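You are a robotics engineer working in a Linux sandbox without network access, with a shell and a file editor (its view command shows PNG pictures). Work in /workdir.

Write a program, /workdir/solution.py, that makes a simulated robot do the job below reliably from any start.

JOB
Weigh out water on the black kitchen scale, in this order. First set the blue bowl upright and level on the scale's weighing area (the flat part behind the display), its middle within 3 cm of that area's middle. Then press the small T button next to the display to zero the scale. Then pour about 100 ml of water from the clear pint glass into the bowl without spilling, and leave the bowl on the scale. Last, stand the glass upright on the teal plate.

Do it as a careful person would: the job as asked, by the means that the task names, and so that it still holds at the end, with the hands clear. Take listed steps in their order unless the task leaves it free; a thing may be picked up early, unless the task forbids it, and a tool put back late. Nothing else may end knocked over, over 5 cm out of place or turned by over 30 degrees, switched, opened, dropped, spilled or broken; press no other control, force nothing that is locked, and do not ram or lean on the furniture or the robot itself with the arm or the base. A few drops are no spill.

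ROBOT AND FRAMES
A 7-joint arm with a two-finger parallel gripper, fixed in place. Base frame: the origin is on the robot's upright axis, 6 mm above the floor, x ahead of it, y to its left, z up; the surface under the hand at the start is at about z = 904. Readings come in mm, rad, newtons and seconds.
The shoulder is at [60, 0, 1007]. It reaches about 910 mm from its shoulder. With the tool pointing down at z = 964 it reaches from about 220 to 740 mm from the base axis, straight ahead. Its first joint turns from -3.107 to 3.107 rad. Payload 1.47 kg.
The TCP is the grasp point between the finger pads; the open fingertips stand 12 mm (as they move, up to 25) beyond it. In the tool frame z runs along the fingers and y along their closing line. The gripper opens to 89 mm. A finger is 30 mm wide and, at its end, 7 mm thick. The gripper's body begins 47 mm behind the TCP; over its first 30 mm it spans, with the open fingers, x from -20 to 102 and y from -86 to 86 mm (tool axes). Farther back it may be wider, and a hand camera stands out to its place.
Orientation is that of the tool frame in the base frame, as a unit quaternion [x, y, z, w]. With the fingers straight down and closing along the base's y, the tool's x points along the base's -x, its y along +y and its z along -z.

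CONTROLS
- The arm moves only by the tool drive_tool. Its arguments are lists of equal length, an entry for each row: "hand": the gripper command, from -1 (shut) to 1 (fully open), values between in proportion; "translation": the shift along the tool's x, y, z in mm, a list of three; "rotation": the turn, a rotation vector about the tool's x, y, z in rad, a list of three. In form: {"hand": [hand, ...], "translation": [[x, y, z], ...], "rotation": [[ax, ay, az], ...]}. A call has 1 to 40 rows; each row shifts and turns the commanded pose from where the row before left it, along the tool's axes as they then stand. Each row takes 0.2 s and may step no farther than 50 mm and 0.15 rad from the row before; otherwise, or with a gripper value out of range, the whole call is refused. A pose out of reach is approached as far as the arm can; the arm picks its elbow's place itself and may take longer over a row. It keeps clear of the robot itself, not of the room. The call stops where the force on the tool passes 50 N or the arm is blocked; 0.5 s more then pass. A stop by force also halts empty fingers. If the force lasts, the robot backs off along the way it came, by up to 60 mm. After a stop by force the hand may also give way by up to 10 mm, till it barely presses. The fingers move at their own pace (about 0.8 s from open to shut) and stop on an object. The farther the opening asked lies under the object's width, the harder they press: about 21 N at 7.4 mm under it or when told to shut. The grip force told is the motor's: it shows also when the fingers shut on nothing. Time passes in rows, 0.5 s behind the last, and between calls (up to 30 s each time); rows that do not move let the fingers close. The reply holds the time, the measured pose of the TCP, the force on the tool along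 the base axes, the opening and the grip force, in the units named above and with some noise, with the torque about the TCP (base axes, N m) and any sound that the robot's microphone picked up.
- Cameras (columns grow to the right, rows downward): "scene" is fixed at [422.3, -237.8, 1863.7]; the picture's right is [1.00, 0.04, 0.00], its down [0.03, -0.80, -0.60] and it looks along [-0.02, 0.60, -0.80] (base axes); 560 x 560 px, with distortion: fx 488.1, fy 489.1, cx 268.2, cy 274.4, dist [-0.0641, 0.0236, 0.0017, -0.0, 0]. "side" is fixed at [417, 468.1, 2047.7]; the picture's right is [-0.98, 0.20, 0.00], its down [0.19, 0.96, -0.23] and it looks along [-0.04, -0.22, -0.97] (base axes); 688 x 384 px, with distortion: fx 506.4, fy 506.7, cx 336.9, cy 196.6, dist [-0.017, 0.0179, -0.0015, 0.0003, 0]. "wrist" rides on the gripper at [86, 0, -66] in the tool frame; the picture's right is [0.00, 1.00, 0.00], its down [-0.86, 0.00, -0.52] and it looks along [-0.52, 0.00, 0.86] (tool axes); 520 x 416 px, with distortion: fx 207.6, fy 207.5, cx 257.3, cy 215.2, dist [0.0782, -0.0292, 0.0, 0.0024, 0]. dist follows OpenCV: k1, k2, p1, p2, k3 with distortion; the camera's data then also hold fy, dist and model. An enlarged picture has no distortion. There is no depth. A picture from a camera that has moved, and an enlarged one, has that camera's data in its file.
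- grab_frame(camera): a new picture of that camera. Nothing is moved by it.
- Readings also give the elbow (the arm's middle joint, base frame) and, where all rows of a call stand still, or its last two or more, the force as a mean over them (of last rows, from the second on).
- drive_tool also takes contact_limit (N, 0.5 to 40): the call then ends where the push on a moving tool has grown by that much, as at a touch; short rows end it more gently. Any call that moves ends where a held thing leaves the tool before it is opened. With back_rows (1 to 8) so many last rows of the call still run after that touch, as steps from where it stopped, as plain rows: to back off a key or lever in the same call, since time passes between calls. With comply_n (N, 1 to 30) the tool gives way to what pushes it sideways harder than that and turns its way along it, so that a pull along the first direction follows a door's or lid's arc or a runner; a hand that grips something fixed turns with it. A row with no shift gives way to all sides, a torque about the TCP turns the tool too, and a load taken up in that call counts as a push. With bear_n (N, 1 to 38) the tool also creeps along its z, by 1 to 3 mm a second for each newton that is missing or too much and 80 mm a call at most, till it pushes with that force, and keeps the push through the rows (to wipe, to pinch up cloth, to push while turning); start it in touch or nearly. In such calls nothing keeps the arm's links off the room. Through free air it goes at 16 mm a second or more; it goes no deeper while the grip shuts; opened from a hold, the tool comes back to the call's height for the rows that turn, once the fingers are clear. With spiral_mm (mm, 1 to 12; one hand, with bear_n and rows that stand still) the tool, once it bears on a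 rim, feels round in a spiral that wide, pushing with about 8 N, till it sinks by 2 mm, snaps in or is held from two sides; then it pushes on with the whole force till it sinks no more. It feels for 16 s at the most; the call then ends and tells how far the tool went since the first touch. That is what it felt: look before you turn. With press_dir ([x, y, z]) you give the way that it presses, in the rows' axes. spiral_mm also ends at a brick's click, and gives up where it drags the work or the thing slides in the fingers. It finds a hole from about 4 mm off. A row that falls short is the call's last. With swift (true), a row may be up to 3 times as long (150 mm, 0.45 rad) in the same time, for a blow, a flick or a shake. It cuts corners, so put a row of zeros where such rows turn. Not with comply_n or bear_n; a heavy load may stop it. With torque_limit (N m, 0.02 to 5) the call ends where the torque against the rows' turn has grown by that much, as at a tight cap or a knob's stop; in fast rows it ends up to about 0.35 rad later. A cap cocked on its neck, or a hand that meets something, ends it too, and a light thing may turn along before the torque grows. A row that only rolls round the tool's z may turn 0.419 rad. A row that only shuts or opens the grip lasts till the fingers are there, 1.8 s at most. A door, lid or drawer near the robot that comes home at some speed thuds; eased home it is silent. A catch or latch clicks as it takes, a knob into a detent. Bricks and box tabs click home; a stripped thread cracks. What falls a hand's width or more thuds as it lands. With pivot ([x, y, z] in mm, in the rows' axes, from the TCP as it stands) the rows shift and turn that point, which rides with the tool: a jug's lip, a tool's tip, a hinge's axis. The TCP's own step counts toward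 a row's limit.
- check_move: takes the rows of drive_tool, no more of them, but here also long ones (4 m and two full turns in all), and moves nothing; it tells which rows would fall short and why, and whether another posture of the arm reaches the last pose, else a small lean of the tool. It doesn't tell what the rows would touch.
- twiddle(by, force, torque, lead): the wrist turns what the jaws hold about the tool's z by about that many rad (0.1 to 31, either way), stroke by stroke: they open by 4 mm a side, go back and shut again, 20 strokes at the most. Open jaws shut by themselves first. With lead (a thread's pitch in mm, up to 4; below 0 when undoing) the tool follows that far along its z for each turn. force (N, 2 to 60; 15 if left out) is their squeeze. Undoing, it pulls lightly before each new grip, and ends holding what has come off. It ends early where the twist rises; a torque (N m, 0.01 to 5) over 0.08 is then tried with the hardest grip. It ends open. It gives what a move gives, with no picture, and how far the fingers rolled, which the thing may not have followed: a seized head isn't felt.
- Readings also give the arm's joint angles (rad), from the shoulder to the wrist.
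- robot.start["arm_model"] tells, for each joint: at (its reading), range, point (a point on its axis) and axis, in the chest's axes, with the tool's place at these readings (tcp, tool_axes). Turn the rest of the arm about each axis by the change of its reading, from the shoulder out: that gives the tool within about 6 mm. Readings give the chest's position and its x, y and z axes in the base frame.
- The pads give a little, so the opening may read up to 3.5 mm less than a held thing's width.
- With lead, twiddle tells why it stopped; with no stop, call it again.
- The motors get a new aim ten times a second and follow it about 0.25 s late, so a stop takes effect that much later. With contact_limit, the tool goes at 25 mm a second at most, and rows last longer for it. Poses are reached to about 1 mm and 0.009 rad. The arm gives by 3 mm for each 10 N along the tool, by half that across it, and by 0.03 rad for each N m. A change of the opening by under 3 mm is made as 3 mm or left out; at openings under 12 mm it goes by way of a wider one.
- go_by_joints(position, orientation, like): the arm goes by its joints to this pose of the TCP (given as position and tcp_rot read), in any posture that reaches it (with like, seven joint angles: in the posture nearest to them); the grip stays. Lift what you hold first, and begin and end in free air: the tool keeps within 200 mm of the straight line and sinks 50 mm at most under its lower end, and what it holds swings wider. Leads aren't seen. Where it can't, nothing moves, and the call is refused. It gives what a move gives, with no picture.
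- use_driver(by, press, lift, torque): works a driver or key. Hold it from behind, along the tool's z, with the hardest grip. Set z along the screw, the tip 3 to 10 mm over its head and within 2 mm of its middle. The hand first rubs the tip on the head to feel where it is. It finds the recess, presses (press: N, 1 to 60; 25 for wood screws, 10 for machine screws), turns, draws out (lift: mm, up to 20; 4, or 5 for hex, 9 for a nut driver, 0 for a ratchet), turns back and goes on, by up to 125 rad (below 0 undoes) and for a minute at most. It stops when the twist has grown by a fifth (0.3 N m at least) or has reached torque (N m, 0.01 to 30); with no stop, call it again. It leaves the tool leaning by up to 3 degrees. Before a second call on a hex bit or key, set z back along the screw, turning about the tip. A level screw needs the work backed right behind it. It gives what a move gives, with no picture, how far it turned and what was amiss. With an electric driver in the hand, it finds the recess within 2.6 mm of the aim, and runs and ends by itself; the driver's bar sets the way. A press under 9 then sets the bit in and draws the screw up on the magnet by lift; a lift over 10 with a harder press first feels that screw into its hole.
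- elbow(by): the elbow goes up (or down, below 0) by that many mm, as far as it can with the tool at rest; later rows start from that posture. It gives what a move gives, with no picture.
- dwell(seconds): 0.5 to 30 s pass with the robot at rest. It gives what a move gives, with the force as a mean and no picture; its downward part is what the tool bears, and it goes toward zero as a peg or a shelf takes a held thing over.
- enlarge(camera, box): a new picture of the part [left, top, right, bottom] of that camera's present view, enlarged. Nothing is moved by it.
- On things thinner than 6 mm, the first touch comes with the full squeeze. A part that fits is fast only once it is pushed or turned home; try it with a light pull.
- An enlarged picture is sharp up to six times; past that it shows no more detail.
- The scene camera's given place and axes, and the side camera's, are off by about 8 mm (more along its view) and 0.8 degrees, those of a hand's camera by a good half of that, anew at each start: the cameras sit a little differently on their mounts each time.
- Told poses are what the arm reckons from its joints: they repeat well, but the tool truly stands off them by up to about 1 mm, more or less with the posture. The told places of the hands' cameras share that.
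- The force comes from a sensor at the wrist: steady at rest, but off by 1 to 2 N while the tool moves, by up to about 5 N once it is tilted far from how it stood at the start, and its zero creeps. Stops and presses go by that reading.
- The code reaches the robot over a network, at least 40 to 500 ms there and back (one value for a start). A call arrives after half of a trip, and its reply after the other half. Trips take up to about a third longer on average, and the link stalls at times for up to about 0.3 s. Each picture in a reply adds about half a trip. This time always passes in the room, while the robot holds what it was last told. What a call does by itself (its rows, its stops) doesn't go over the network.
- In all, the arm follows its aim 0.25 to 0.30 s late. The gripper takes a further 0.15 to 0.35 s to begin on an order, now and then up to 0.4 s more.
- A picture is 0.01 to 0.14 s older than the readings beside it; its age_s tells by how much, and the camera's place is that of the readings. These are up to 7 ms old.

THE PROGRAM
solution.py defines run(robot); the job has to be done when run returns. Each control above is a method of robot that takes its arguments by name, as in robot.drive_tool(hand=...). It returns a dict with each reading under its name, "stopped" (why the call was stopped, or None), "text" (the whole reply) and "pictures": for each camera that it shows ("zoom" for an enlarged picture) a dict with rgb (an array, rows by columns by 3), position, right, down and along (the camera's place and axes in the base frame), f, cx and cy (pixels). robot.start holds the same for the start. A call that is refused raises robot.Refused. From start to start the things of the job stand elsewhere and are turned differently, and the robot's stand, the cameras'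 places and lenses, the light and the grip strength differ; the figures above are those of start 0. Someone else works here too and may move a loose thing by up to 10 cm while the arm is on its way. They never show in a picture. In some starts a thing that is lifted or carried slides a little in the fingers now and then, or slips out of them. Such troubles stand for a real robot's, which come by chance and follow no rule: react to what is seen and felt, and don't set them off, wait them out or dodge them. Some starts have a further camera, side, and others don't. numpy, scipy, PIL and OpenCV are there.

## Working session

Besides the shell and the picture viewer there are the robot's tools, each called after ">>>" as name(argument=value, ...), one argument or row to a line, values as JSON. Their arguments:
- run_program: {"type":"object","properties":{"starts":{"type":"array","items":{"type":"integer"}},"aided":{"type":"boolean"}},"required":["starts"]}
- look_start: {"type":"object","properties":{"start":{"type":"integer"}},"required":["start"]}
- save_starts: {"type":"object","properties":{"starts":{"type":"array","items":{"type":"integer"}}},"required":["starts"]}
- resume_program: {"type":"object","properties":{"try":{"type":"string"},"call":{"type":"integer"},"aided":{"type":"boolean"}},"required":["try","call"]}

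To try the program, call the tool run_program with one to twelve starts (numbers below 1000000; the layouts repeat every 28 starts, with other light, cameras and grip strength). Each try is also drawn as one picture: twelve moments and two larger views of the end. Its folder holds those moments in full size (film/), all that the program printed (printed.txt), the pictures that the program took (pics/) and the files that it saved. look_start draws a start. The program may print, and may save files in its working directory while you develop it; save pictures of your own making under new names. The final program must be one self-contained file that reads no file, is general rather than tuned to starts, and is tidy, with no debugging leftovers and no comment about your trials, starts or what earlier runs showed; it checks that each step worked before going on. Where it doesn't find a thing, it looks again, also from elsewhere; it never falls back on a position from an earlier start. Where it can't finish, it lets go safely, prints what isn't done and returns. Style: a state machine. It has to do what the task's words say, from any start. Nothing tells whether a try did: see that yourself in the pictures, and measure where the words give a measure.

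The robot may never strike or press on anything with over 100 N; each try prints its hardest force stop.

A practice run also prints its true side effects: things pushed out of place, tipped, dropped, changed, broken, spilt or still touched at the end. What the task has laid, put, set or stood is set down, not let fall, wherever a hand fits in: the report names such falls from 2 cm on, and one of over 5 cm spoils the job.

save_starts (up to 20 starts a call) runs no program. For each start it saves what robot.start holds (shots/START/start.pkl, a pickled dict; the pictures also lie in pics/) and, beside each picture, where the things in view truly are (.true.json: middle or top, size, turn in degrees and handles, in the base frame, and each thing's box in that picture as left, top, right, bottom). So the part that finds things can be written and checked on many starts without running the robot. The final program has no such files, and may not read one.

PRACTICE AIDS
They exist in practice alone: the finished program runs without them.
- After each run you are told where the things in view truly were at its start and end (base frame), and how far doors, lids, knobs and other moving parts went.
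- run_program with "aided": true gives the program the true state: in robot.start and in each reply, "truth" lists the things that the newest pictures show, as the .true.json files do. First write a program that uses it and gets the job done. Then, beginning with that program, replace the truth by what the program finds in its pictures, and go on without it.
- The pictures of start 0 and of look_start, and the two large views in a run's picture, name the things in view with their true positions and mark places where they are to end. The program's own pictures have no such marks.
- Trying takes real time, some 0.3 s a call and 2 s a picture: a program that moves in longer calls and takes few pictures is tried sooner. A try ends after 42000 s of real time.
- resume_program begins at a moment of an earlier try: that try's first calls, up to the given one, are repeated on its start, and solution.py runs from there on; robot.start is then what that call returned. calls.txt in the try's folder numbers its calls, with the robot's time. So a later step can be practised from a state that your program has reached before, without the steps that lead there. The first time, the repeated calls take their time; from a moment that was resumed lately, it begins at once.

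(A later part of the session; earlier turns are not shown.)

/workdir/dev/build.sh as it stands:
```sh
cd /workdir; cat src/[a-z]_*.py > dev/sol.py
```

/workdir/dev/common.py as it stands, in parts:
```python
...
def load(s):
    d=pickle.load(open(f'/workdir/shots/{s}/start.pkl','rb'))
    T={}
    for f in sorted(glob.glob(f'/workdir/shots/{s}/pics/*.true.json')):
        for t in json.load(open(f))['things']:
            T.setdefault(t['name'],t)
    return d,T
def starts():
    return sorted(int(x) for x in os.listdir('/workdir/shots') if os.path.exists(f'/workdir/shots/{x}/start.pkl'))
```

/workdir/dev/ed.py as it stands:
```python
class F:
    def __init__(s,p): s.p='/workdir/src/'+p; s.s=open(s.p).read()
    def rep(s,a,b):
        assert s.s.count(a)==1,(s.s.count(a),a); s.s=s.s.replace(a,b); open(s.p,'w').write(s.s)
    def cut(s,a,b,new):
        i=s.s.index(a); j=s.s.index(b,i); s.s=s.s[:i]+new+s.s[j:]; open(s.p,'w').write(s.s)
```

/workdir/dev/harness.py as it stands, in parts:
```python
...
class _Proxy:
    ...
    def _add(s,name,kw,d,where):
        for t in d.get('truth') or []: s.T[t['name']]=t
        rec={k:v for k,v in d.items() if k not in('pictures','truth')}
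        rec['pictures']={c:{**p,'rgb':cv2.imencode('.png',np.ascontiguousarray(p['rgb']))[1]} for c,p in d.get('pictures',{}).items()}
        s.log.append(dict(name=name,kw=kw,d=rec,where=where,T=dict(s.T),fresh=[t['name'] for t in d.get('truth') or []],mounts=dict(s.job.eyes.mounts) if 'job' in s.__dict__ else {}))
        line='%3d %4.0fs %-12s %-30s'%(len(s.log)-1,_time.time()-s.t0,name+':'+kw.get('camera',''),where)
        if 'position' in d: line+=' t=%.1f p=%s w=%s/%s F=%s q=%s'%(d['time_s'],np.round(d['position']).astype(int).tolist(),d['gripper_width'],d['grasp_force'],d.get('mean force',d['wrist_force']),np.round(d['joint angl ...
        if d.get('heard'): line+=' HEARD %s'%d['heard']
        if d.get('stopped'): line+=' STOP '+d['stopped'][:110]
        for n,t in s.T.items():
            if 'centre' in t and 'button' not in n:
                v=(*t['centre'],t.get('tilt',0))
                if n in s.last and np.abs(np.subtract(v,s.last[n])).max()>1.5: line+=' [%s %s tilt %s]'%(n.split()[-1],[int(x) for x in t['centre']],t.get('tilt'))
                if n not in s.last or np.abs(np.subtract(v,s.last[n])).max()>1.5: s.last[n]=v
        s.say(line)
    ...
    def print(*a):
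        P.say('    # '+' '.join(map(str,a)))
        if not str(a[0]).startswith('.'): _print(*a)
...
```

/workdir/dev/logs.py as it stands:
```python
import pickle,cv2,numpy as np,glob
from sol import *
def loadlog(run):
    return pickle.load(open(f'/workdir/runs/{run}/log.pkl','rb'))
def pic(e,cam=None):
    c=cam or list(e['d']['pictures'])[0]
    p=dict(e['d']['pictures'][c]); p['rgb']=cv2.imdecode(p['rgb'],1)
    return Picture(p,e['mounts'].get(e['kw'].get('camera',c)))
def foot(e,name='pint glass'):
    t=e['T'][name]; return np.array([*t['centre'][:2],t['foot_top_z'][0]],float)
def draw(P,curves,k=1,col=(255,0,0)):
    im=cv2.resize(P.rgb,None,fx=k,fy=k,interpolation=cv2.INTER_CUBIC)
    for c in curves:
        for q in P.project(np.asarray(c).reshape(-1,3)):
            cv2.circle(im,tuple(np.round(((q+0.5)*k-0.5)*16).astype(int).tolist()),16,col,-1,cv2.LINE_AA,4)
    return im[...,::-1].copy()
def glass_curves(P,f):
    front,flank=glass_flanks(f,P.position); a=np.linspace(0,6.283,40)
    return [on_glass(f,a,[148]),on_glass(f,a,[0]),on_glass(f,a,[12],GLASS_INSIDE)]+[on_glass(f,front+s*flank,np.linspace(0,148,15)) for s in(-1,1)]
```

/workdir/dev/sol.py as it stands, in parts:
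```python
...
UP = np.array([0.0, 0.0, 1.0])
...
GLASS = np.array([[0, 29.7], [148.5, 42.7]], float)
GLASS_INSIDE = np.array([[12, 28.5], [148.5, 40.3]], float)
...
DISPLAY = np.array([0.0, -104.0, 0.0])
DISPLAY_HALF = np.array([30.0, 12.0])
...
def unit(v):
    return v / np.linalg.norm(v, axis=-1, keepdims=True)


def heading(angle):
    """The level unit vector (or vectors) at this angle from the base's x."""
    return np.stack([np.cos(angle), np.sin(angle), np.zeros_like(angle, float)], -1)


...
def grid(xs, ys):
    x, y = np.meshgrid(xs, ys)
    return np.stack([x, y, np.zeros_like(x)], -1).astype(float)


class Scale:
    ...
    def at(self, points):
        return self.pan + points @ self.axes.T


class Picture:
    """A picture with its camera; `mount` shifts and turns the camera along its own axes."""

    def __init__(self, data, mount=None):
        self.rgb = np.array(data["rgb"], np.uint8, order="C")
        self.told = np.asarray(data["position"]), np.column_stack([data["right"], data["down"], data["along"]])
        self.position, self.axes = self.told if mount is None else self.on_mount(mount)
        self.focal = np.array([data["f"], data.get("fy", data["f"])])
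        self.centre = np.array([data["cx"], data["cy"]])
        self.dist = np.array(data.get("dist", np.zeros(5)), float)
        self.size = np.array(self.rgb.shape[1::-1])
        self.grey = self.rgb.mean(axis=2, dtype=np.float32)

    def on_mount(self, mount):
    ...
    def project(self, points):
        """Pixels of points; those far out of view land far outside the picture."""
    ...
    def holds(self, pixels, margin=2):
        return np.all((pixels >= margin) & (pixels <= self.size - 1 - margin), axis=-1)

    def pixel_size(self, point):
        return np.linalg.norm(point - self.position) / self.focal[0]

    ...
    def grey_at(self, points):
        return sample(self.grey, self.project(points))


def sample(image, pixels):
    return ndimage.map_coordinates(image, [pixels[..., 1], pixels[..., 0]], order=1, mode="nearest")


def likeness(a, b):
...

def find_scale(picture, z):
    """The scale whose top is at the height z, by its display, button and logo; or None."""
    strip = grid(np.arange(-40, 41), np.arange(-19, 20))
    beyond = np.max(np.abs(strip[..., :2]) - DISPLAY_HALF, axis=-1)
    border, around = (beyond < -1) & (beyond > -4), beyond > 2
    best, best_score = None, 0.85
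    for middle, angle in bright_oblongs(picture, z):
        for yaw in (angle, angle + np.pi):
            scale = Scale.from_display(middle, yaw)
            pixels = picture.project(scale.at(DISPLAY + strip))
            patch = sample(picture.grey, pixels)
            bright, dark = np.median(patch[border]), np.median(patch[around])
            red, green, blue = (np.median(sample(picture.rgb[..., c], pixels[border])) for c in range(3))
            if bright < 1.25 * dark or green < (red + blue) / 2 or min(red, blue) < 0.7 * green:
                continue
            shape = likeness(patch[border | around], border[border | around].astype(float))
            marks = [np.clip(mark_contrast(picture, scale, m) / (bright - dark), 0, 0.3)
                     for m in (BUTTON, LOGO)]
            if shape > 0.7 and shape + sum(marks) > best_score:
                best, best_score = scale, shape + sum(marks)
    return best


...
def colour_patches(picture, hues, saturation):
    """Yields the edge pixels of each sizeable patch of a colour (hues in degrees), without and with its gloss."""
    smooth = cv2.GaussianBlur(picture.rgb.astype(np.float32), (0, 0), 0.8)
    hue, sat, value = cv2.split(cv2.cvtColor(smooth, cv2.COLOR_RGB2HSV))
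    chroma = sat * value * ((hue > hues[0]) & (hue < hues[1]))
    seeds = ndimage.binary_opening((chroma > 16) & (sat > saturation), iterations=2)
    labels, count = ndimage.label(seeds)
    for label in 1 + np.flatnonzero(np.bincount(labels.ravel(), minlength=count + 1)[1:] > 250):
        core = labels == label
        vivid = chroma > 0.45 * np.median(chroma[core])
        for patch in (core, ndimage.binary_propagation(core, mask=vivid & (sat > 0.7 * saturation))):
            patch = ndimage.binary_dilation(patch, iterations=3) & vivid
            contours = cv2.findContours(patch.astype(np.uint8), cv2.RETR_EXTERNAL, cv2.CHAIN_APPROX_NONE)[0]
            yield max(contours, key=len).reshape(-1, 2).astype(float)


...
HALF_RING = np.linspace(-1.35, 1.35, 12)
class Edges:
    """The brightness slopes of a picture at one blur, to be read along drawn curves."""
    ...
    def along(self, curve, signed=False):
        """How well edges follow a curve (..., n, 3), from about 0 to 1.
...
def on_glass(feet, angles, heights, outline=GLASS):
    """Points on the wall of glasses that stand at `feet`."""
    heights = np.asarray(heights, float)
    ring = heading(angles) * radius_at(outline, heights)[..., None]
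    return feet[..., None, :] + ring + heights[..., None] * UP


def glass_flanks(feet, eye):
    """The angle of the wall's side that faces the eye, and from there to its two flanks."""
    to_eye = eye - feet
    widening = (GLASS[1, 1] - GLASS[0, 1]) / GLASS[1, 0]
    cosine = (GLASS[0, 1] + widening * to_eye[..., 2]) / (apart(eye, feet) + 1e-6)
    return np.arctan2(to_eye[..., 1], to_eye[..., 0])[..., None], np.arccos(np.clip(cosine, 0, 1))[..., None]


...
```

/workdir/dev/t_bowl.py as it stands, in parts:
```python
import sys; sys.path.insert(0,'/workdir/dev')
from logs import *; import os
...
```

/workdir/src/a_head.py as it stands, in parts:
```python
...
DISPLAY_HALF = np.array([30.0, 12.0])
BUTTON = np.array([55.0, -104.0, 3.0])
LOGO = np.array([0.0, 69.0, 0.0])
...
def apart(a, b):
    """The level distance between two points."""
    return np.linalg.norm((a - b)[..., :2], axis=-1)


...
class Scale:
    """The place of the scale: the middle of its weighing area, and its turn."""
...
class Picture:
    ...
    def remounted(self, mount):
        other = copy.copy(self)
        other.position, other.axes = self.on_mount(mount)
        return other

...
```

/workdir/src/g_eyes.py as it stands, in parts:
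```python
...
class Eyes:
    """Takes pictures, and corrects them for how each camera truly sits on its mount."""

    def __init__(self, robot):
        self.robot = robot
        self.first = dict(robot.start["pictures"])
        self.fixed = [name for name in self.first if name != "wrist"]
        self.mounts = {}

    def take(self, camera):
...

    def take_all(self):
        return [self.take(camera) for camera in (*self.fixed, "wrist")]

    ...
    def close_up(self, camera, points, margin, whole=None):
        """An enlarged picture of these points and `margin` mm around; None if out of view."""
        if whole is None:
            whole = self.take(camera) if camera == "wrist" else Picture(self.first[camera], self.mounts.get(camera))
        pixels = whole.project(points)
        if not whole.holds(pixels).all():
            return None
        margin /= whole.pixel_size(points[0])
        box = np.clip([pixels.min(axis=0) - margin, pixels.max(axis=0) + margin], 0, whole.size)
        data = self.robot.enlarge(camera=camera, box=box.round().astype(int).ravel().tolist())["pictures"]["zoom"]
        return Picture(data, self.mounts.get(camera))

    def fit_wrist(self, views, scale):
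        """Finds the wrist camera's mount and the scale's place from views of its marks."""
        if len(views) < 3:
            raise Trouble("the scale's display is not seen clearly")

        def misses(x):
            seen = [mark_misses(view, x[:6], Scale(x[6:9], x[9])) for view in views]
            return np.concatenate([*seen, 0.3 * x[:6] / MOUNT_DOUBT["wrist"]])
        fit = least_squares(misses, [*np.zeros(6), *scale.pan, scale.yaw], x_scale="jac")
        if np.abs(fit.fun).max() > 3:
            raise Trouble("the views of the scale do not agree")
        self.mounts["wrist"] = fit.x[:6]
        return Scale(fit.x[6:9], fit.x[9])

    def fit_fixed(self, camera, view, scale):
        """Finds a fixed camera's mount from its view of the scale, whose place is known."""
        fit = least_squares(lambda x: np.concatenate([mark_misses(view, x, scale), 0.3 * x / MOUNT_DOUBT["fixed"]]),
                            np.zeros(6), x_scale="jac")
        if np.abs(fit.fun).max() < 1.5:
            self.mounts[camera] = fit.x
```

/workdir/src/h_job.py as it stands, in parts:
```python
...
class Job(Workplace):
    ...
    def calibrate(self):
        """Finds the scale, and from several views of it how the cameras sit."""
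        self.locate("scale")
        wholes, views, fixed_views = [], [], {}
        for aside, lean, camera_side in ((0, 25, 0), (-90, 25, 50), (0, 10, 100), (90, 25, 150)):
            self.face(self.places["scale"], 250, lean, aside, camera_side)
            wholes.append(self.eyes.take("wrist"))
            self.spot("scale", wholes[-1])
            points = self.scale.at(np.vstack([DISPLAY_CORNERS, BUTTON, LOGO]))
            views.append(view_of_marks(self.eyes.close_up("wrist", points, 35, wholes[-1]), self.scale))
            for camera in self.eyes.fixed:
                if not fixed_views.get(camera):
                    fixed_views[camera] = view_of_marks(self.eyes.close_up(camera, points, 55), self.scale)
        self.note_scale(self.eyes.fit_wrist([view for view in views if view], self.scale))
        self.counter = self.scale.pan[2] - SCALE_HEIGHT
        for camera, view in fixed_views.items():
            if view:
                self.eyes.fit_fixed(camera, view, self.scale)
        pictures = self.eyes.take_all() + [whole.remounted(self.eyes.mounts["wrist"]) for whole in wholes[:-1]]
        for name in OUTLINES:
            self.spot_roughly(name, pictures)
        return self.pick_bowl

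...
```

View /tmp/m.png

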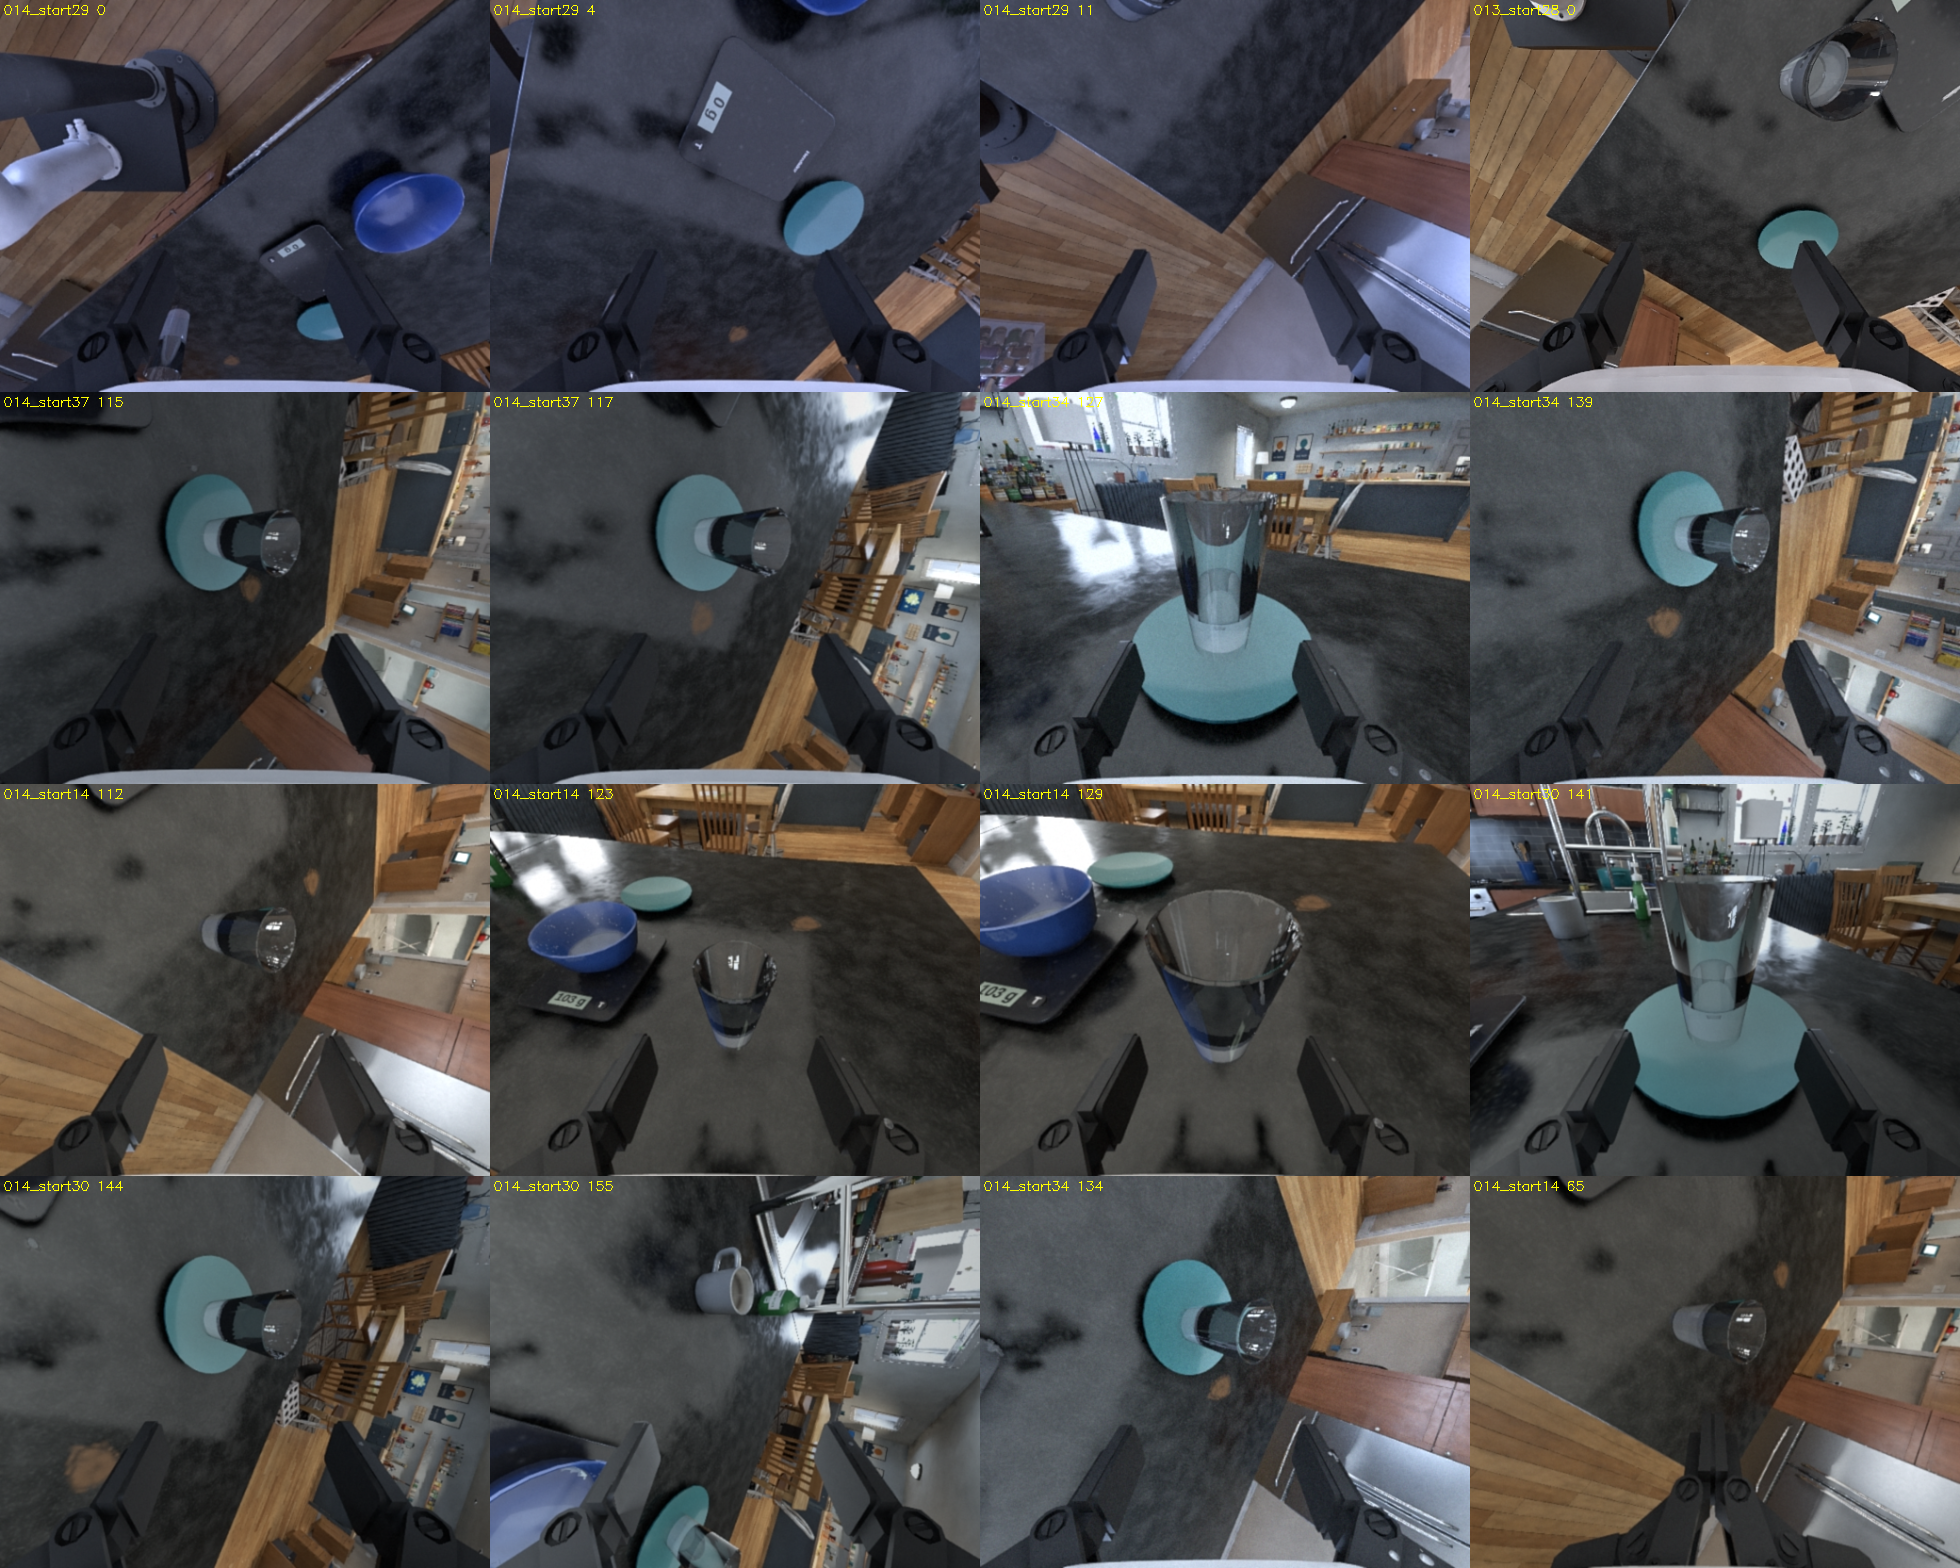

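```bash
cd /workdir/dev && cat > /tmp/e.py <<'E'
import sys; sys.path.insert(0,'/workdir/dev')
from ed import F
f=F('a_head.py')
f.rep('''    """A picture with its camera; `mount` shifts and turns the camera along its own axes."""

    def __init__(self, data, mount=None):
        self.rgb = np.array(data["rgb"], np.uint8, order="C")
''','''    """A picture with its camera, corrected for its colour cast and its mount (a shift and a turn)."""

    def __init__(self, data, mount=None, cast=1.0):
        self.rgb = np.ascontiguousarray(np.asarray(data["rgb"]) / cast, np.float32)
''')
f.rep('''        return sample(self.grey, self.project(points))
''','''        return sample(self.grey, self.project(points))

    def colour_at(self, points):
        """The median red, green and blue of points (..., n, 3)."""
        pixels = self.project(points)
        return np.array([np.median(sample(self.rgb[..., c], pixels), axis=-1) for c in range(3)])
''')
f.rep('self.rgb.mean(axis=2, dtype=np.float32)','self.rgb.mean(axis=2)')
f=F('c_round.py'); f.rep('picture.rgb.astype(np.float32)','picture.rgb')
f=F('b_scale.py')
f.cut('''            pixels = picture.project(scale.at(DISPLAY + strip))''','''            shape = likeness''','''            points = scale.at(DISPLAY + strip)
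            patch = picture.grey_at(points)
            bright, dark = np.median(patch[border]), np.median(patch[around])
            red, green, blue = picture.colour_at(points[border]) / colour_cast(picture, scale)
            if bright < 1.25 * dark or green < (red + blue) / 2 or min(red, blue) < 0.6 * green:
                continue
''')
f.rep('''def find_scale(picture, z):''','''def colour_cast(picture, scale):
    """The tint that the camera gives to the scale's neutral top, as three factors."""
    top = picture.colour_at(scale.at(grid(np.arange(-78, 79, 4), np.arange(-124, -60, 4)).reshape(-1, 3))) + 1
    return top / top.mean()


def find_scale(picture, z):''')
E
python3 /tmp/e.py; sh build.sh; cat > /tmp/a.py <<'E'
import sys; sys.path.insert(0,'/workdir/dev')
from common import *
from sol import *
strip = grid(np.arange(-40, 41), np.arange(-19, 20))
beyond = np.max(np.abs(strip[..., :2]) - DISPLAY_HALF, axis=-1); border=(beyond < -1) & (beyond > -4)
for s in starts():
    d,T=load(s); out='%2d'%s
    for cam in ('scene','side','wrist'):
        P=Picture(d['pictures'][cam]); sc=find_scale(P,926)
        if not sc: out+=' |'+' '*43; continue
        c=colour_cast(P,sc); D=P.colour_at(sc.at(DISPLAY+strip[border])); top=np.median(P.grey_at(sc.at(grid(np.arange(-78, 79, 4), np.arange(-124, -60, 4)))))
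        out+=' | top %3.0f %.2f %.2f disp %3.0f %.2f %.2f %.2f %.2f'%(top,c[0]/c[1],c[2]/c[1],D[1],D[0]/D[1],D[2]/D[1],D[0]/D[1]/c[0]*c[1],D[2]/D[1]/c[2]*c[1])
    print(out)
E
python3 /tmp/a.py
```

```text
 0 | top  69 0.97 1.02 disp 175 0.93 0.97 0.96 0.96 | top  69 0.97 1.02 disp 173 0.94 0.98 0.97 0.96 | top  58 0.97 1.01 disp 138 0.93 0.97 0.96 0.96
 1 | top  73 0.99 1.00 disp 178 0.95 0.96 0.96 0.96 | top  82 0.97 1.00 disp 184 0.94 0.96 0.97 0.96 | top  72 0.98 1.00 disp 163 0.94 0.96 0.96 0.95
 2 | top  53 0.97 1.05 disp 164 0.92 0.98 0.96 0.93 | top  66 0.99 1.04 disp 163 0.93 0.98 0.94 0.95 | top  67 0.99 1.00 disp 167 0.93 0.95 0.94 0.95
 3 | top  74 0.94 1.02 disp 174 0.91 0.98 0.96 0.96 | top  77 0.97 1.04 disp 173 0.92 0.98 0.96 0.95 | top  64 0.83 1.12 disp 155 0.81 1.05 0.97 0.94
 4 | top  71 1.00 1.01 disp 171 0.95 0.97 0.95 0.96 | top  78 1.00 1.00 disp 179 0.95 0.96 0.96 0.96 | top  79 0.99 1.00 disp 167 0.94 0.96 0.95 0.96
 5 | top  47 0.98 1.04 disp 151 0.94 0.96 0.95 0.92 | top  58 0.90 1.07 disp 147 0.87 1.01 0.97 0.95 | top  57 0.89 1.06 disp 145 0.87 1.01 0.98 0.95
 6 | top  45 0.94 1.04 disp 171 0.90 0.96 0.95 0.92 | top  71 0.94 1.03 disp 177 0.91 0.97 0.97 0.95 | top  71 0.94 1.03 disp 166 0.92 0.99 0.98 0.96
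 7 | top  70 0.99 1.01 disp 170 0.94 0.96 0.95 0.96 | top  63 1.02 0.97 disp 154 0.97 0.92 0.95 0.95 | top  69 1.02 0.97 disp 168 0.96 0.94 0.94 0.96
 8 | top  69 0.94 1.02 disp 179 0.91 0.97 0.96 0.96 | top  73 0.96 1.03 disp 172 0.92 0.99 0.96 0.96 | top  63 0.95 1.01 disp 165 0.91 0.97 0.96 0.96
 9 | top  65 0.89 1.04 disp 175 0.86 0.99 0.97 0.95 | top  62 0.98 1.03 disp 156 0.93 0.98 0.95 0.95 | top  59 0.95 0.99 disp 172 0.92 0.96 0.97 0.96
10 | top  69 0.94 1.04 disp 166 0.91 0.99 0.96 0.95 | top  57 0.97 1.00 disp 159 0.93 0.94 0.96 0.94 | top  66 0.99 1.01 disp 160 0.94 0.96 0.95 0.95
11 | top  68 1.02 0.99 disp 167 0.96 0.95 0.95 0.96 | top  67 0.95 1.00 disp 165 0.92 0.96 0.96 0.96 | top  79 0.96 1.10 disp 178 0.92 1.03 0.96 0.94
13 | top  67 0.94 1.07 disp 166 0.89 1.00 0.95 0.94 | top  63 0.98 1.05 disp 160 0.94 0.99 0.96 0.94 | top  75 0.92 1.10 disp 185 0.89 1.03 0.96 0.94
14 | top  72 0.96 1.00 disp 176 0.92 0.96 0.96 0.96 | top  73 0.98 0.98 disp 184 0.94 0.94 0.96 0.96 | top  73 1.01 0.96 disp 179 0.95 0.92 0.94 0.96
15 | top  67 0.95 0.98 disp 159 0.92 0.95 0.96 0.97 | top  68 1.00 1.03 disp 173 0.95 0.98 0.95 0.95 | top  61 0.96 1.04 disp 150 0.91 0.98 0.96 0.94
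16 | top  70 0.93 1.10 disp 162 0.90 1.02 0.97 0.93 | top  84 0.97 1.07 disp 186 0.93 1.00 0.96 0.94 | top  60 0.98 1.08 disp 145 0.92 1.00 0.94 0.93
17 | top  70 0.99 1.03 disp 179 0.94 0.97 0.95 0.94 | top  72 1.01 1.01 disp 175 0.96 0.97 0.96 0.96 | top  66 0.99 1.06 disp 166 0.93 0.99 0.95 0.94
18 | top  69 0.93 1.02 disp 173 0.90 0.97 0.96 0.95 | top  66 0.99 1.00 disp 164 0.94 0.96 0.96 0.96 | top  56 0.96 1.01 disp 137 0.91 0.97 0.95 0.95
19 | top  40 0.94 1.07 disp 153 0.90 0.99 0.96 0.92 | top  64 0.97 1.01 disp 162 0.93 0.97 0.96 0.96 | top  67 0.98 0.99 disp 168 0.93 0.95 0.94 0.95
20 | top  64 1.01 0.96 disp 161 0.95 0.93 0.94 0.97 | top  64 1.04 0.96 disp 160 0.98 0.93 0.94 0.97 | top  72 0.99 0.97 disp 174 0.94 0.93 0.95 0.96
21 | top  42 0.91 1.12 disp 167 0.91 0.97 0.99 0.87 | top  71 0.93 1.04 disp 163 0.91 0.99 0.98 0.96 | top  51 0.95 0.98 disp 127 0.92 0.94 0.97 0.96
22 | top  64 1.04 0.97 disp 156 0.98 0.94 0.94 0.97 | top  70 1.01 0.97 disp 170 0.96 0.95 0.95 0.97 | top  55 1.05 0.97 disp 137 0.98 0.93 0.93 0.96
23 | top  46 0.92 1.04 disp 171 0.89 0.96 0.97 0.93 | top  71 0.95 1.04 disp 167 0.92 0.99 0.97 0.95 | top  82 1.01 1.02 disp 187 0.95 0.97 0.94 0.95
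24 | top  70 0.96 1.03 disp 180 0.93 0.99 0.96 0.95 | top  70 0.97 1.04 disp 172 0.94 0.99 0.97 0.95 | top  69 0.98 1.02 disp 148 0.93 0.97 0.96 0.95
25 | top  79 0.98 1.00 disp 183 0.94 0.95 0.96 0.95 | top  81 0.96 1.03 disp 189 0.92 0.97 0.96 0.94 | top  70 0.96 1.05 disp 171 0.92 0.98 0.96 0.94
26 | top  82 1.00 1.01 disp 201 0.95 0.96 0.95 0.95 | top  72 0.99 1.03 disp 171 0.96 0.98 0.97 0.96 | top  81 0.99 1.02 disp 195 0.93 0.97 0.95 0.95
27 | top  52 0.96 1.08 disp 184 0.92 0.98 0.96 0.91 | top  51 1.00 0.99 disp 135 0.94 0.96 0.95 0.97 | top  68 0.97 1.02 disp 175 0.92 0.97 0.95 0.96
28 | top  62 0.93 1.05 disp 160 0.89 1.00 0.95 0.95 | top  72 0.98 1.04 disp 179 0.94 0.98 0.96 0.94 |                                           
29 | top  71 0.97 1.01 disp 166 0.93 0.97 0.95 0.96 | top  73 0.96 1.03 disp 180 0.92 0.99 0.96 0.96 | top  71 0.95 1.25 disp 154 0.91 1.16 0.96 0.92
30 | top  77 0.99 1.01 disp 178 0.94 0.97 0.95 0.96 | top  72 0.96 1.01 disp 173 0.93 0.97 0.96 0.96 | top  89 0.97 1.02 disp 200 0.92 0.97 0.95 0.95
31 | top  82 0.98 1.03 disp 194 0.93 0.98 0.96 0.95 | top  72 0.94 1.06 disp 173 0.92 1.00 0.98 0.95 | top  74 0.97 1.04 disp 175 0.92 0.98 0.95 0.95
32 | top  78 1.00 1.00 disp 194 0.96 0.97 0.96 0.97 | top  72 0.98 1.02 disp 176 0.95 0.97 0.96 0.96 | top  84 0.98 1.03 disp 199 0.94 0.98 0.96 0.95
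33 | top  76 0.96 1.01 disp 185 0.93 0.97 0.97 0.97 | top  71 0.97 0.99 disp 182 0.94 0.97 0.98 0.97 | top  80 0.96 0.99 disp 190 0.93 0.96 0.97 0.97
34 | top  69 0.98 1.05 disp 173 0.94 0.99 0.96 0.94 | top  87 0.95 1.04 disp 202 0.92 0.99 0.97 0.95 | top  61 0.93 1.07 disp 170 0.91 1.01 0.99 0.94
35 | top  77 1.00 0.99 disp 178 0.96 0.95 0.96 0.97 | top  84 0.94 1.04 disp 203 0.92 0.98 0.98 0.94 | top  84 0.99 1.01 disp 205 0.94 0.97 0.95 0.96
36 | top  72 0.99 1.01 disp 166 0.94 0.96 0.96 0.95 | top  76 0.89 1.07 disp 176 0.87 1.01 0.98 0.94 | top  69 0.95 1.03 disp 166 0.90 0.97 0.95 0.94
37 | top  76 0.96 1.08 disp 179 0.93 1.01 0.96 0.94 | top  77 0.94 1.08 disp 183 0.91 1.01 0.96 0.94 | top  65 0.95 1.07 disp 151 0.91 1.00 0.96 0.94
38 | top  58 0.96 1.03 disp 157 0.92 0.98 0.95 0.96 | top  60 0.92 1.06 disp 160 0.89 1.00 0.97 0.95 | top  59 0.92 1.07 disp 158 0.89 1.01 0.96 0.94
39 | top  29 0.95 1.03 disp 115 0.92 0.95 0.97 0.93 | top  62 0.93 1.05 disp 160 0.90 0.99 0.97 0.94 | top  69 0.97 1.01 disp 161 0.92 0.96 0.95 0.95
```

>>> save_starts(
  starts=[41,42,43,44,45,46,47,48,49,50,51,52,53,54,55,56,57,58,59,60],
)

```text
shots/41: start.pkl, pics/000_scene.true.json, pics/000_wrist.true.json, pics/000_side.true.json
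shots/42: start.pkl, pics/000_scene.true.json, pics/000_wrist.true.json, pics/000_side.true.json
shots/43: start.pkl, pics/000_scene.true.json, pics/000_wrist.true.json, pics/000_side.true.json
shots/44: start.pkl, pics/000_scene.true.json, pics/000_wrist.true.json, pics/000_side.true.json
shots/45: start.pkl, pics/000_scene.true.json, pics/000_wrist.true.json, pics/000_side.true.json
shots/46: start.pkl, pics/000_scene.true.json, pics/000_wrist.true.json, pics/000_side.true.json
shots/47: start.pkl, pics/000_scene.true.json, pics/000_wrist.true.json, pics/000_side.true.json
shots/48: start.pkl, pics/000_scene.true.json, pics/000_wrist.true.json, pics/000_side.true.json
shots/49: start.pkl, pics/000_scene.true.json, pics/000_wrist.true.json, pics/000_side.true.json
shots/50: start.pkl, pics/000_scene.true.json, pics/000_wrist.true.json, pics/000_side.true.json
shots/51: start.pkl, pics/000_scene.true.json, pics/000_wrist.true.json, pics/000_side.true.json
shots/52: start.pkl, pics/000_scene.true.json, pics/000_wrist.true.json, pics/000_side.true.json
shots/53: start.pkl, pics/000_scene.true.json, pics/000_wrist.true.json, pics/000_side.true.json
shots/54: start.pkl, pics/000_scene.true.json, pics/000_wrist.true.json, pics/000_side.true.json
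shots/55: start.pkl, pics/000_scene.true.json, pics/000_wrist.true.json, pics/000_side.true.json
shots/56: start.pkl, pics/000_scene.true.json, pics/000_wrist.true.json, pics/000_side.true.json
shots/57: start.pkl, pics/000_scene.true.json, pics/000_wrist.true.json, pics/000_side.true.json
shots/58: start.pkl, pics/000_scene.true.json, pics/000_wrist.true.json, pics/000_side.true.json
shots/59: start.pkl, pics/000_scene.true.json, pics/000_wrist.true.json, pics/000_side.true.json
shots/60: start.pkl, pics/000_scene.true.json, pics/000_wrist.true.json, pics/000_side.true.json
```

```bash
cd /workdir/dev && cat > /tmp/e.py <<'E'
import sys; sys.path.insert(0,'/workdir/dev')
from ed import F
f=F('b_scale.py')
f.rep('picture.colour_at(points[border]) / colour_cast(picture, scale)','picture.colour_at(points[border]) / (picture.colour_at(points[around]) + 1)')
f.cut('def colour_cast','def find_scale','''def colour_cast(picture, scale):
    """The tint that the camera gives to all it shows, as three factors, by the display's pale green."""
    tint = picture.colour_at(scale.at(DISPLAY + grid(np.arange(-27, 28), (-10, 10)).reshape(-1, 3))) / DISPLAY_COLOUR
    return tint / tint.mean()


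''')
f=F('a_head.py')
f.rep('BUTTON = np','DISPLAY_COLOUR = np.array([0.94, 1.0, 0.96])\nBUTTON = np')
f.rep('''        self.rgb = np.ascontiguousarray(np''','''        self.data = data
        self.rgb = np.ascontiguousarray(np''')
f=F('g_eyes.py')
f.rep('for how each camera truly sits on its mount."""','for each camera\'s colour cast and how it truly sits on its mount."""')
f.cut('''        self.mounts = {}
''','''    def take_all''','''        self.mounts, self.casts = {}, {}

    def corrected(self, camera, data):
        return Picture(data, self.mounts.get(camera), self.casts.get(camera, 1.0))

    def take(self, camera):
        return self.corrected(camera, self.robot.grab_frame(camera=camera)["pictures"][camera])

''')
f.rep('Picture(self.first[camera], self.mounts.get(camera))','self.corrected(camera, self.first[camera])')
f.rep('''["zoom"]
        return Picture(data, self.mounts.get(camera))''','''["zoom"]
        return self.corrected(camera, data)''')
f.rep('''        self.mounts["wrist"] = fit.x[:6]
        return Scale(fit.x[6:9], fit.x[9])
''','''        scale = Scale(fit.x[6:9], fit.x[9])
        self.trust("wrist", fit.x[:6], views[0], scale)
        return scale
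''')
f.rep('''            self.mounts[camera] = fit.x
''','''            self.trust(camera, fit.x, view, scale)

    def trust(self, camera, mount, view, scale):
        self.mounts[camera], self.casts[camera] = mount, colour_cast(Picture(view[0].data, mount), scale)
''')
f=F('h_job.py')
f.rep('[whole.remounted(self.eyes.mounts["wrist"]) for','[self.eyes.corrected("wrist", whole.data) for')
E
python3 /tmp/e.py; sh build.sh; sed -i "s/mounts=dict(s.job.eyes.mounts) if 'job' in s.__dict__ else {}/&,casts=dict(s.job.eyes.casts) if 'job' in s.__dict__ else {}/" harness.py
sed -i "s/return Picture(p,e\['mounts'\].get(e\['kw'\].get('camera',c)))/c=e['kw'].get('camera',c); return Picture(p,e['mounts'].get(c),e.get('casts',{}).get(c,1.0))/; s/im=cv2.resize(P.rgb,None/im=cv2.resize(np.clip(P.rgb,0,255).astype(np.uint8),None/" logs.py
cat > gdata.py <<'E'
from logs import *; import os
D=[]
for run in sorted(os.listdir('/workdir/runs')):
    if run<'011' or not os.path.exists(f'/workdir/runs/{run}/log.pkl'): continue
    L=loadlog(run); w=89; poured=False; seen=[]; casts={}
    for i,e in enumerate(L):
        w=e['d'].get('gripper_width',w)
        if run>'013' and e['where']=='pour': poured=True
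        if e['name']=='enlarge' and e['kw']['camera'] not in casts:
            P=pic(e); sc=find_scale(P,e['T']['kitchen scale pan']['top'][2])
            if sc: casts[e['kw']['camera']]=colour_cast(P,sc)
        if e['name']!='grab_frame' or 60<w<86 or e['kw']['camera'] not in e['mounts']: continue
        e['casts']=dict(casts); P=pic(e); f=foot(e)
        key=np.concatenate([P.position,f*3,P.axes.ravel()*100,[poured*100]])
        if any(np.abs(key-k).max()<15 for k in seen): continue
        seen.append(key)
        D.append(dict(run=run,i=i,e={k:e[k] for k in('d','kw','mounts','casts')},where=e['where'],cam=e['kw']['camera'],foot=f,poured=poured,plate=apart(f,foot(e,'side plate'))<50,z=foot(e,'side plate')[2]))
pickle.dump(D,open('/tmp/gdata.pkl','wb')); print(len(D),collections.Counter((d['cam'],d['poured'],bool(d['plate'])) for d in D))
E
time python3 gdata.py
```

```text
740 Counter({('wrist', False, False): 514, ('wrist', True, True): 116, ('scene', False, False): 27, ('wrist', False, True): 23, ('side', False, False): 23, ('wrist', True, False): 22, ('scene', True, True): 7, ('side', True, True): 6, ('scene', True, False): 1, ('side', True, False): 1})
real	0m21.910s
user	0m20.967s
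sys	0m1.221s
```

```bash
cd /workdir/dev && cat > gfeat.py <<'E'
from logs import *
from multiprocessing import Pool
def mkpic(d):
    P=pic(d['e']); P.grey=P.rgb.min(axis=2); return P
NAMES='bottom wet wetmin mid dry drymin drysigned rimN rimF rimmin wall counter tint bottomU wetU'.split()
def feats(edges,feet):
    P=edges.picture; front,flank=glass_flanks(feet,P.position)
    bc=on_glass(feet, front + HALF_RING, GLASS_INSIDE[:1, 0], GLASS_INSIDE)
    b=edges.along(bc, signed=True)
    W=[edges.along(on_glass(feet, front + s * flank, np.linspace(14,38,5)[::s], GLASS_INSIDE), signed=True) for s in(-1,1)]
    WU=[edges.along(on_glass(feet, front + s * flank, np.linspace(14,38,5)[::s], GLASS_INSIDE)) for s in(-1,1)]
    M=[edges.along(on_glass(feet, front + s * flank, np.linspace(45,80,5))) for s in(-1,1)]
    Dr=[edges.along(on_glass(feet, front + s * flank, np.linspace(85,142,7))) for s in(-1,1)]
    Ds=[edges.along(on_glass(feet, front + s * flank, np.linspace(85,142,7)[::-s]),signed=True) for s in(-1,1)]
    R=[edges.along(on_glass(feet, front + h + HALF_RING, GLASS[1:, 0])) for h in(0,np.pi)]
    colour=P.colour_at(on_glass(feet, front+np.linspace(-.8,.8,7),[24],GLASS_INSIDE))+10
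    wall=np.percentile(P.grey_at(on_glass(feet, front + np.linspace(0.8, 2 * np.pi - 0.8, 11), [110])),20,axis=-1)+10
    counter=np.median(P.grey_at(feet[..., None, :] + 45 * heading(front + np.linspace(-1, 1, 7))),axis=-1)+10
    c=colour.min(axis=0); tint=np.log(colour.max(axis=0)/c)
    return np.stack([b,np.mean(W,0),np.min(W,0),np.mean(M,0),np.mean(Dr,0),np.min(Dr,0),np.mean(Ds,0),*R,np.min(R,0),np.clip(np.log(c/wall)/.4,-1,1),np.clip(np.log(c/counter)/.2,-1,1),np.clip(tint/.4,0,1),edges.along(bc),np.mean(WU,0)],-1)
W0=np.array([.2,.2,0,.1,.25,0,0,.12,.12,0,.05,.03,-.03,0,0])
def one(d):
    P=mkpic(d); f=d['foot']; out=[]
    v=(f+UP*70-P.position); dist=np.linalg.norm(v); ok=dist<480 and unit(v)@P.axes[:,2]>0.8 and apart(f,P.position)>100
    ref=f if ok else P.position+P.axes[:,2]*350
    coarse,fine=(Edges(P,max(0.8,b/P.pixel_size(ref))) for b in(2.2,1.3))
    def refine(p):
        ab=p+grid(*[np.arange(-4,4.1,1)]*2).reshape(-1,3); F=feats(fine,ab); k=np.argmax(F@W0); return ab[k],F[k]
    if ok: out.append((1,*refine(f)))
    feet=(grid(*[np.arange(-480,480,6)]*2)+[*P.position[:2],f[2]]).reshape(-1,3)
    feet=feet[P.holds(P.project(feet+UP*70))&(apart(feet,P.position)>70)&(np.linalg.norm(feet+UP*70-P.position,axis=1)<520)&(apart(feet,f)>22)]
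    if len(feet):
        s=feats(coarse,feet)@W0
        for _ in range(6):
            p=feet[np.argmax(s)]; s[apart(feet,p)<20]=-9; out.append((0,*refine(p)))
    return [(d['run'],d['i'],d['where'],d['poured'],bool(d['plate']),y,apart(p,f),F) for y,p,F in out]
if __name__=='__main__':
    D=[d for d in pickle.load(open('/tmp/gdata.pkl','rb')) if d['cam']=='wrist']
    with Pool(2) as p: A=sum(p.map(one,D,8),[])
    pickle.dump(A,open('/tmp/gfeat.pkl','wb'))
E
time python3 gfeat.py; cat > gfit.py <<'E'
from gfeat import *
from scipy.optimize import minimize
A=pickle.load(open('/tmp/gfeat.pkl','rb')); X=np.array([a[7] for a in A]); y=np.array([a[5] for a in A])
np.set_printoptions(precision=2,suppress=True,linewidth=200); print(NAMES)
for k in itertools.product((False,True),repeat=2):
    m=(y==1)&np.array([(a[3],a[4])==k for a in A]); print(k,m.sum(),np.median(X[m],0),np.percentile(X[m],5,axis=0))
s=X@W0; m=(y==0)&(s>np.percentile(s[y==0],97)); print('hard neg',np.median(X[m],0))
def rep(w,t):
    s=X@w; print(t,w,'\n  pos',np.percentile(s[y==1],[0,1,3,10,50]),'neg',np.percentile(s[y==0],[50,90,99,99.7,100]))
    return s
rep(W0,'W0')
for use in (NAMES,'bottom wet mid dry rimN rimF wall counter tint'.split(),'bottom wet dry rimN rimF wall counter tint'.split(),'bottom wet dry rimN rimF wall'.split()):
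    I=[NAMES.index(u) for u in use]
    r=minimize(lambda w:np.sum(np.logaddexp(0,-(2*y-1)*(X[:,I]@w[1:]+w[0]))*np.where(y,2,1))+0.03*w[1:]@w[1:],np.zeros(len(I)+1))
    w=np.zeros(len(NAMES)); w[I]=r.x[1:]; k=np.abs(w).sum(); s=rep(w/k,'loss %.1f thr %.2f'%(r.fun,-r.x[0]/k))
    print('  ',[(A[j][0][4:],A[j][1]) for j in np.argsort(np.where(y,s,9))[:5]],[(A[j][0][4:],A[j][1],round(A[j][6])) for j in np.argsort(-np.where(y,-9,s))[:6]])
E
python3 gfit.py
```

```text
['bottom', 'wet', 'wetmin', 'mid', 'dry', 'drymin', 'drysigned', 'rimN', 'rimF', 'rimmin', 'wall', 'counter', 'tint', 'bottomU', 'wetU']
(False, False) 260 [0.71 0.64 0.59 0.46 0.63 0.55 0.37 0.38 0.47 0.35 1.   1.   0.27 0.71 0.64] [ 0.5   0.42  0.29  0.27  0.22  0.05 -0.17  0.09  0.12  0.02  0.99  1.    0.17  0.5   0.44]
(False, True) 23 [0.63 0.58 0.51 0.49 0.64 0.55 0.5  0.41 0.52 0.36 1.   1.   0.41 0.63 0.58] [0.46 0.47 0.33 0.28 0.46 0.29 0.11 0.1  0.31 0.1  1.   0.81 0.32 0.46 0.47]
(True, False) 12 [0.7  0.45 0.31 0.53 0.44 0.38 0.44 0.46 0.59 0.46 1.   1.   0.29 0.7  0.47] [ 0.51 -0.04 -0.06  0.37  0.27  0.1   0.18  0.35  0.39  0.34  1.    1.    0.18  0.55  0.17]
(True, True) 65 [0.65 0.35 0.31 0.8  0.63 0.53 0.57 0.52 0.57 0.5  1.   1.   0.42 0.65 0.39] [0.53 0.2  0.14 0.57 0.42 0.3  0.01 0.14 0.28 0.11 1.   0.82 0.35 0.53 0.31]
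hard neg [ 0.16  0.54  0.43  0.55  0.4   0.27 -0.11  0.36  0.35  0.29  1.    1.    0.28  0.23  0.54]
W0 [ 0.2   0.2   0.    0.1   0.25  0.    0.    0.12  0.12  0.    0.05  0.03 -0.03  0.    0.  ] 
  pos [0.07 0.25 0.46 0.55 0.63] neg [0.25 0.38 0.46 0.48 0.52]
loss 156.5 thr 0.24 [ 0.14 -0.05 -0.02  0.07  0.12 -0.01  0.09  0.07  0.05 -0.04 -0.02 -0.01 -0.06  0.08  0.16] 
  pos [0.06 0.16 0.23 0.28 0.34] neg [0.09 0.16 0.21 0.23 0.25]
   [('start18', 44), ('start36', 41), ('start7', 37), ('start32', 40), ('start3', 37)] [('start10', 24, 744), ('start34', 215, 694), ('start30', 155, 512), ('start17', 110, 122), ('start31', 131, 696), ('start10', 74, 261)]
loss 195.1 thr 0.32 [ 0.32  0.08  0.    0.09  0.25  0.    0.    0.07  0.06  0.   -0.02 -0.02 -0.1   0.    0.  ] 
  pos [0.03 0.16 0.31 0.36 0.45] neg [0.1  0.21 0.28 0.31 0.34]
   [('start18', 44), ('start36', 41), ('start32', 40), ('start3', 37), ('start7', 37)] [('start27', 78, 106), ('start30', 111, 245), ('start11', 17, 671), ('start33', 25, 768), ('start38', 21, 744), ('start33', 152, 745)]
loss 204.6 thr 0.32 [ 0.34  0.12  0.    0.    0.28  0.    0.    0.09  0.06  0.   -0.02 -0.02 -0.08  0.    0.  ] 
  pos [0.   0.15 0.29 0.37 0.47] neg [0.11 0.22 0.29 0.32 0.34]
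   [('start18', 44), ('start36', 41), ('start32', 40), ('start3', 37), ('start7', 37)] [('start34', 215, 694), ('start17', 110, 122), ('start11', 17, 671), ('start34', 191, 692), ('start27', 78, 106), ('start30', 155, 512)]
loss 218.5 thr 0.41 [ 0.35  0.15  0.    0.    0.31  0.    0.    0.12  0.06  0.   -0.02  0.    0.    0.    0.  ] 
  pos [0.03 0.2  0.38 0.46 0.56] neg [0.17 0.29 0.37 0.41 0.44]
   [('start18', 44), ('start36', 41), ('start32', 40), ('start7', 37), ('start3', 37)] [('start34', 215, 694), ('start11', 17, 671), ('start34', 191, 692), ('start15', 25, 670), ('start30', 155, 512), ('start32', 71, 309)]
real	1m15.075s
user	2m24.167s
sys	0m3.584s
```

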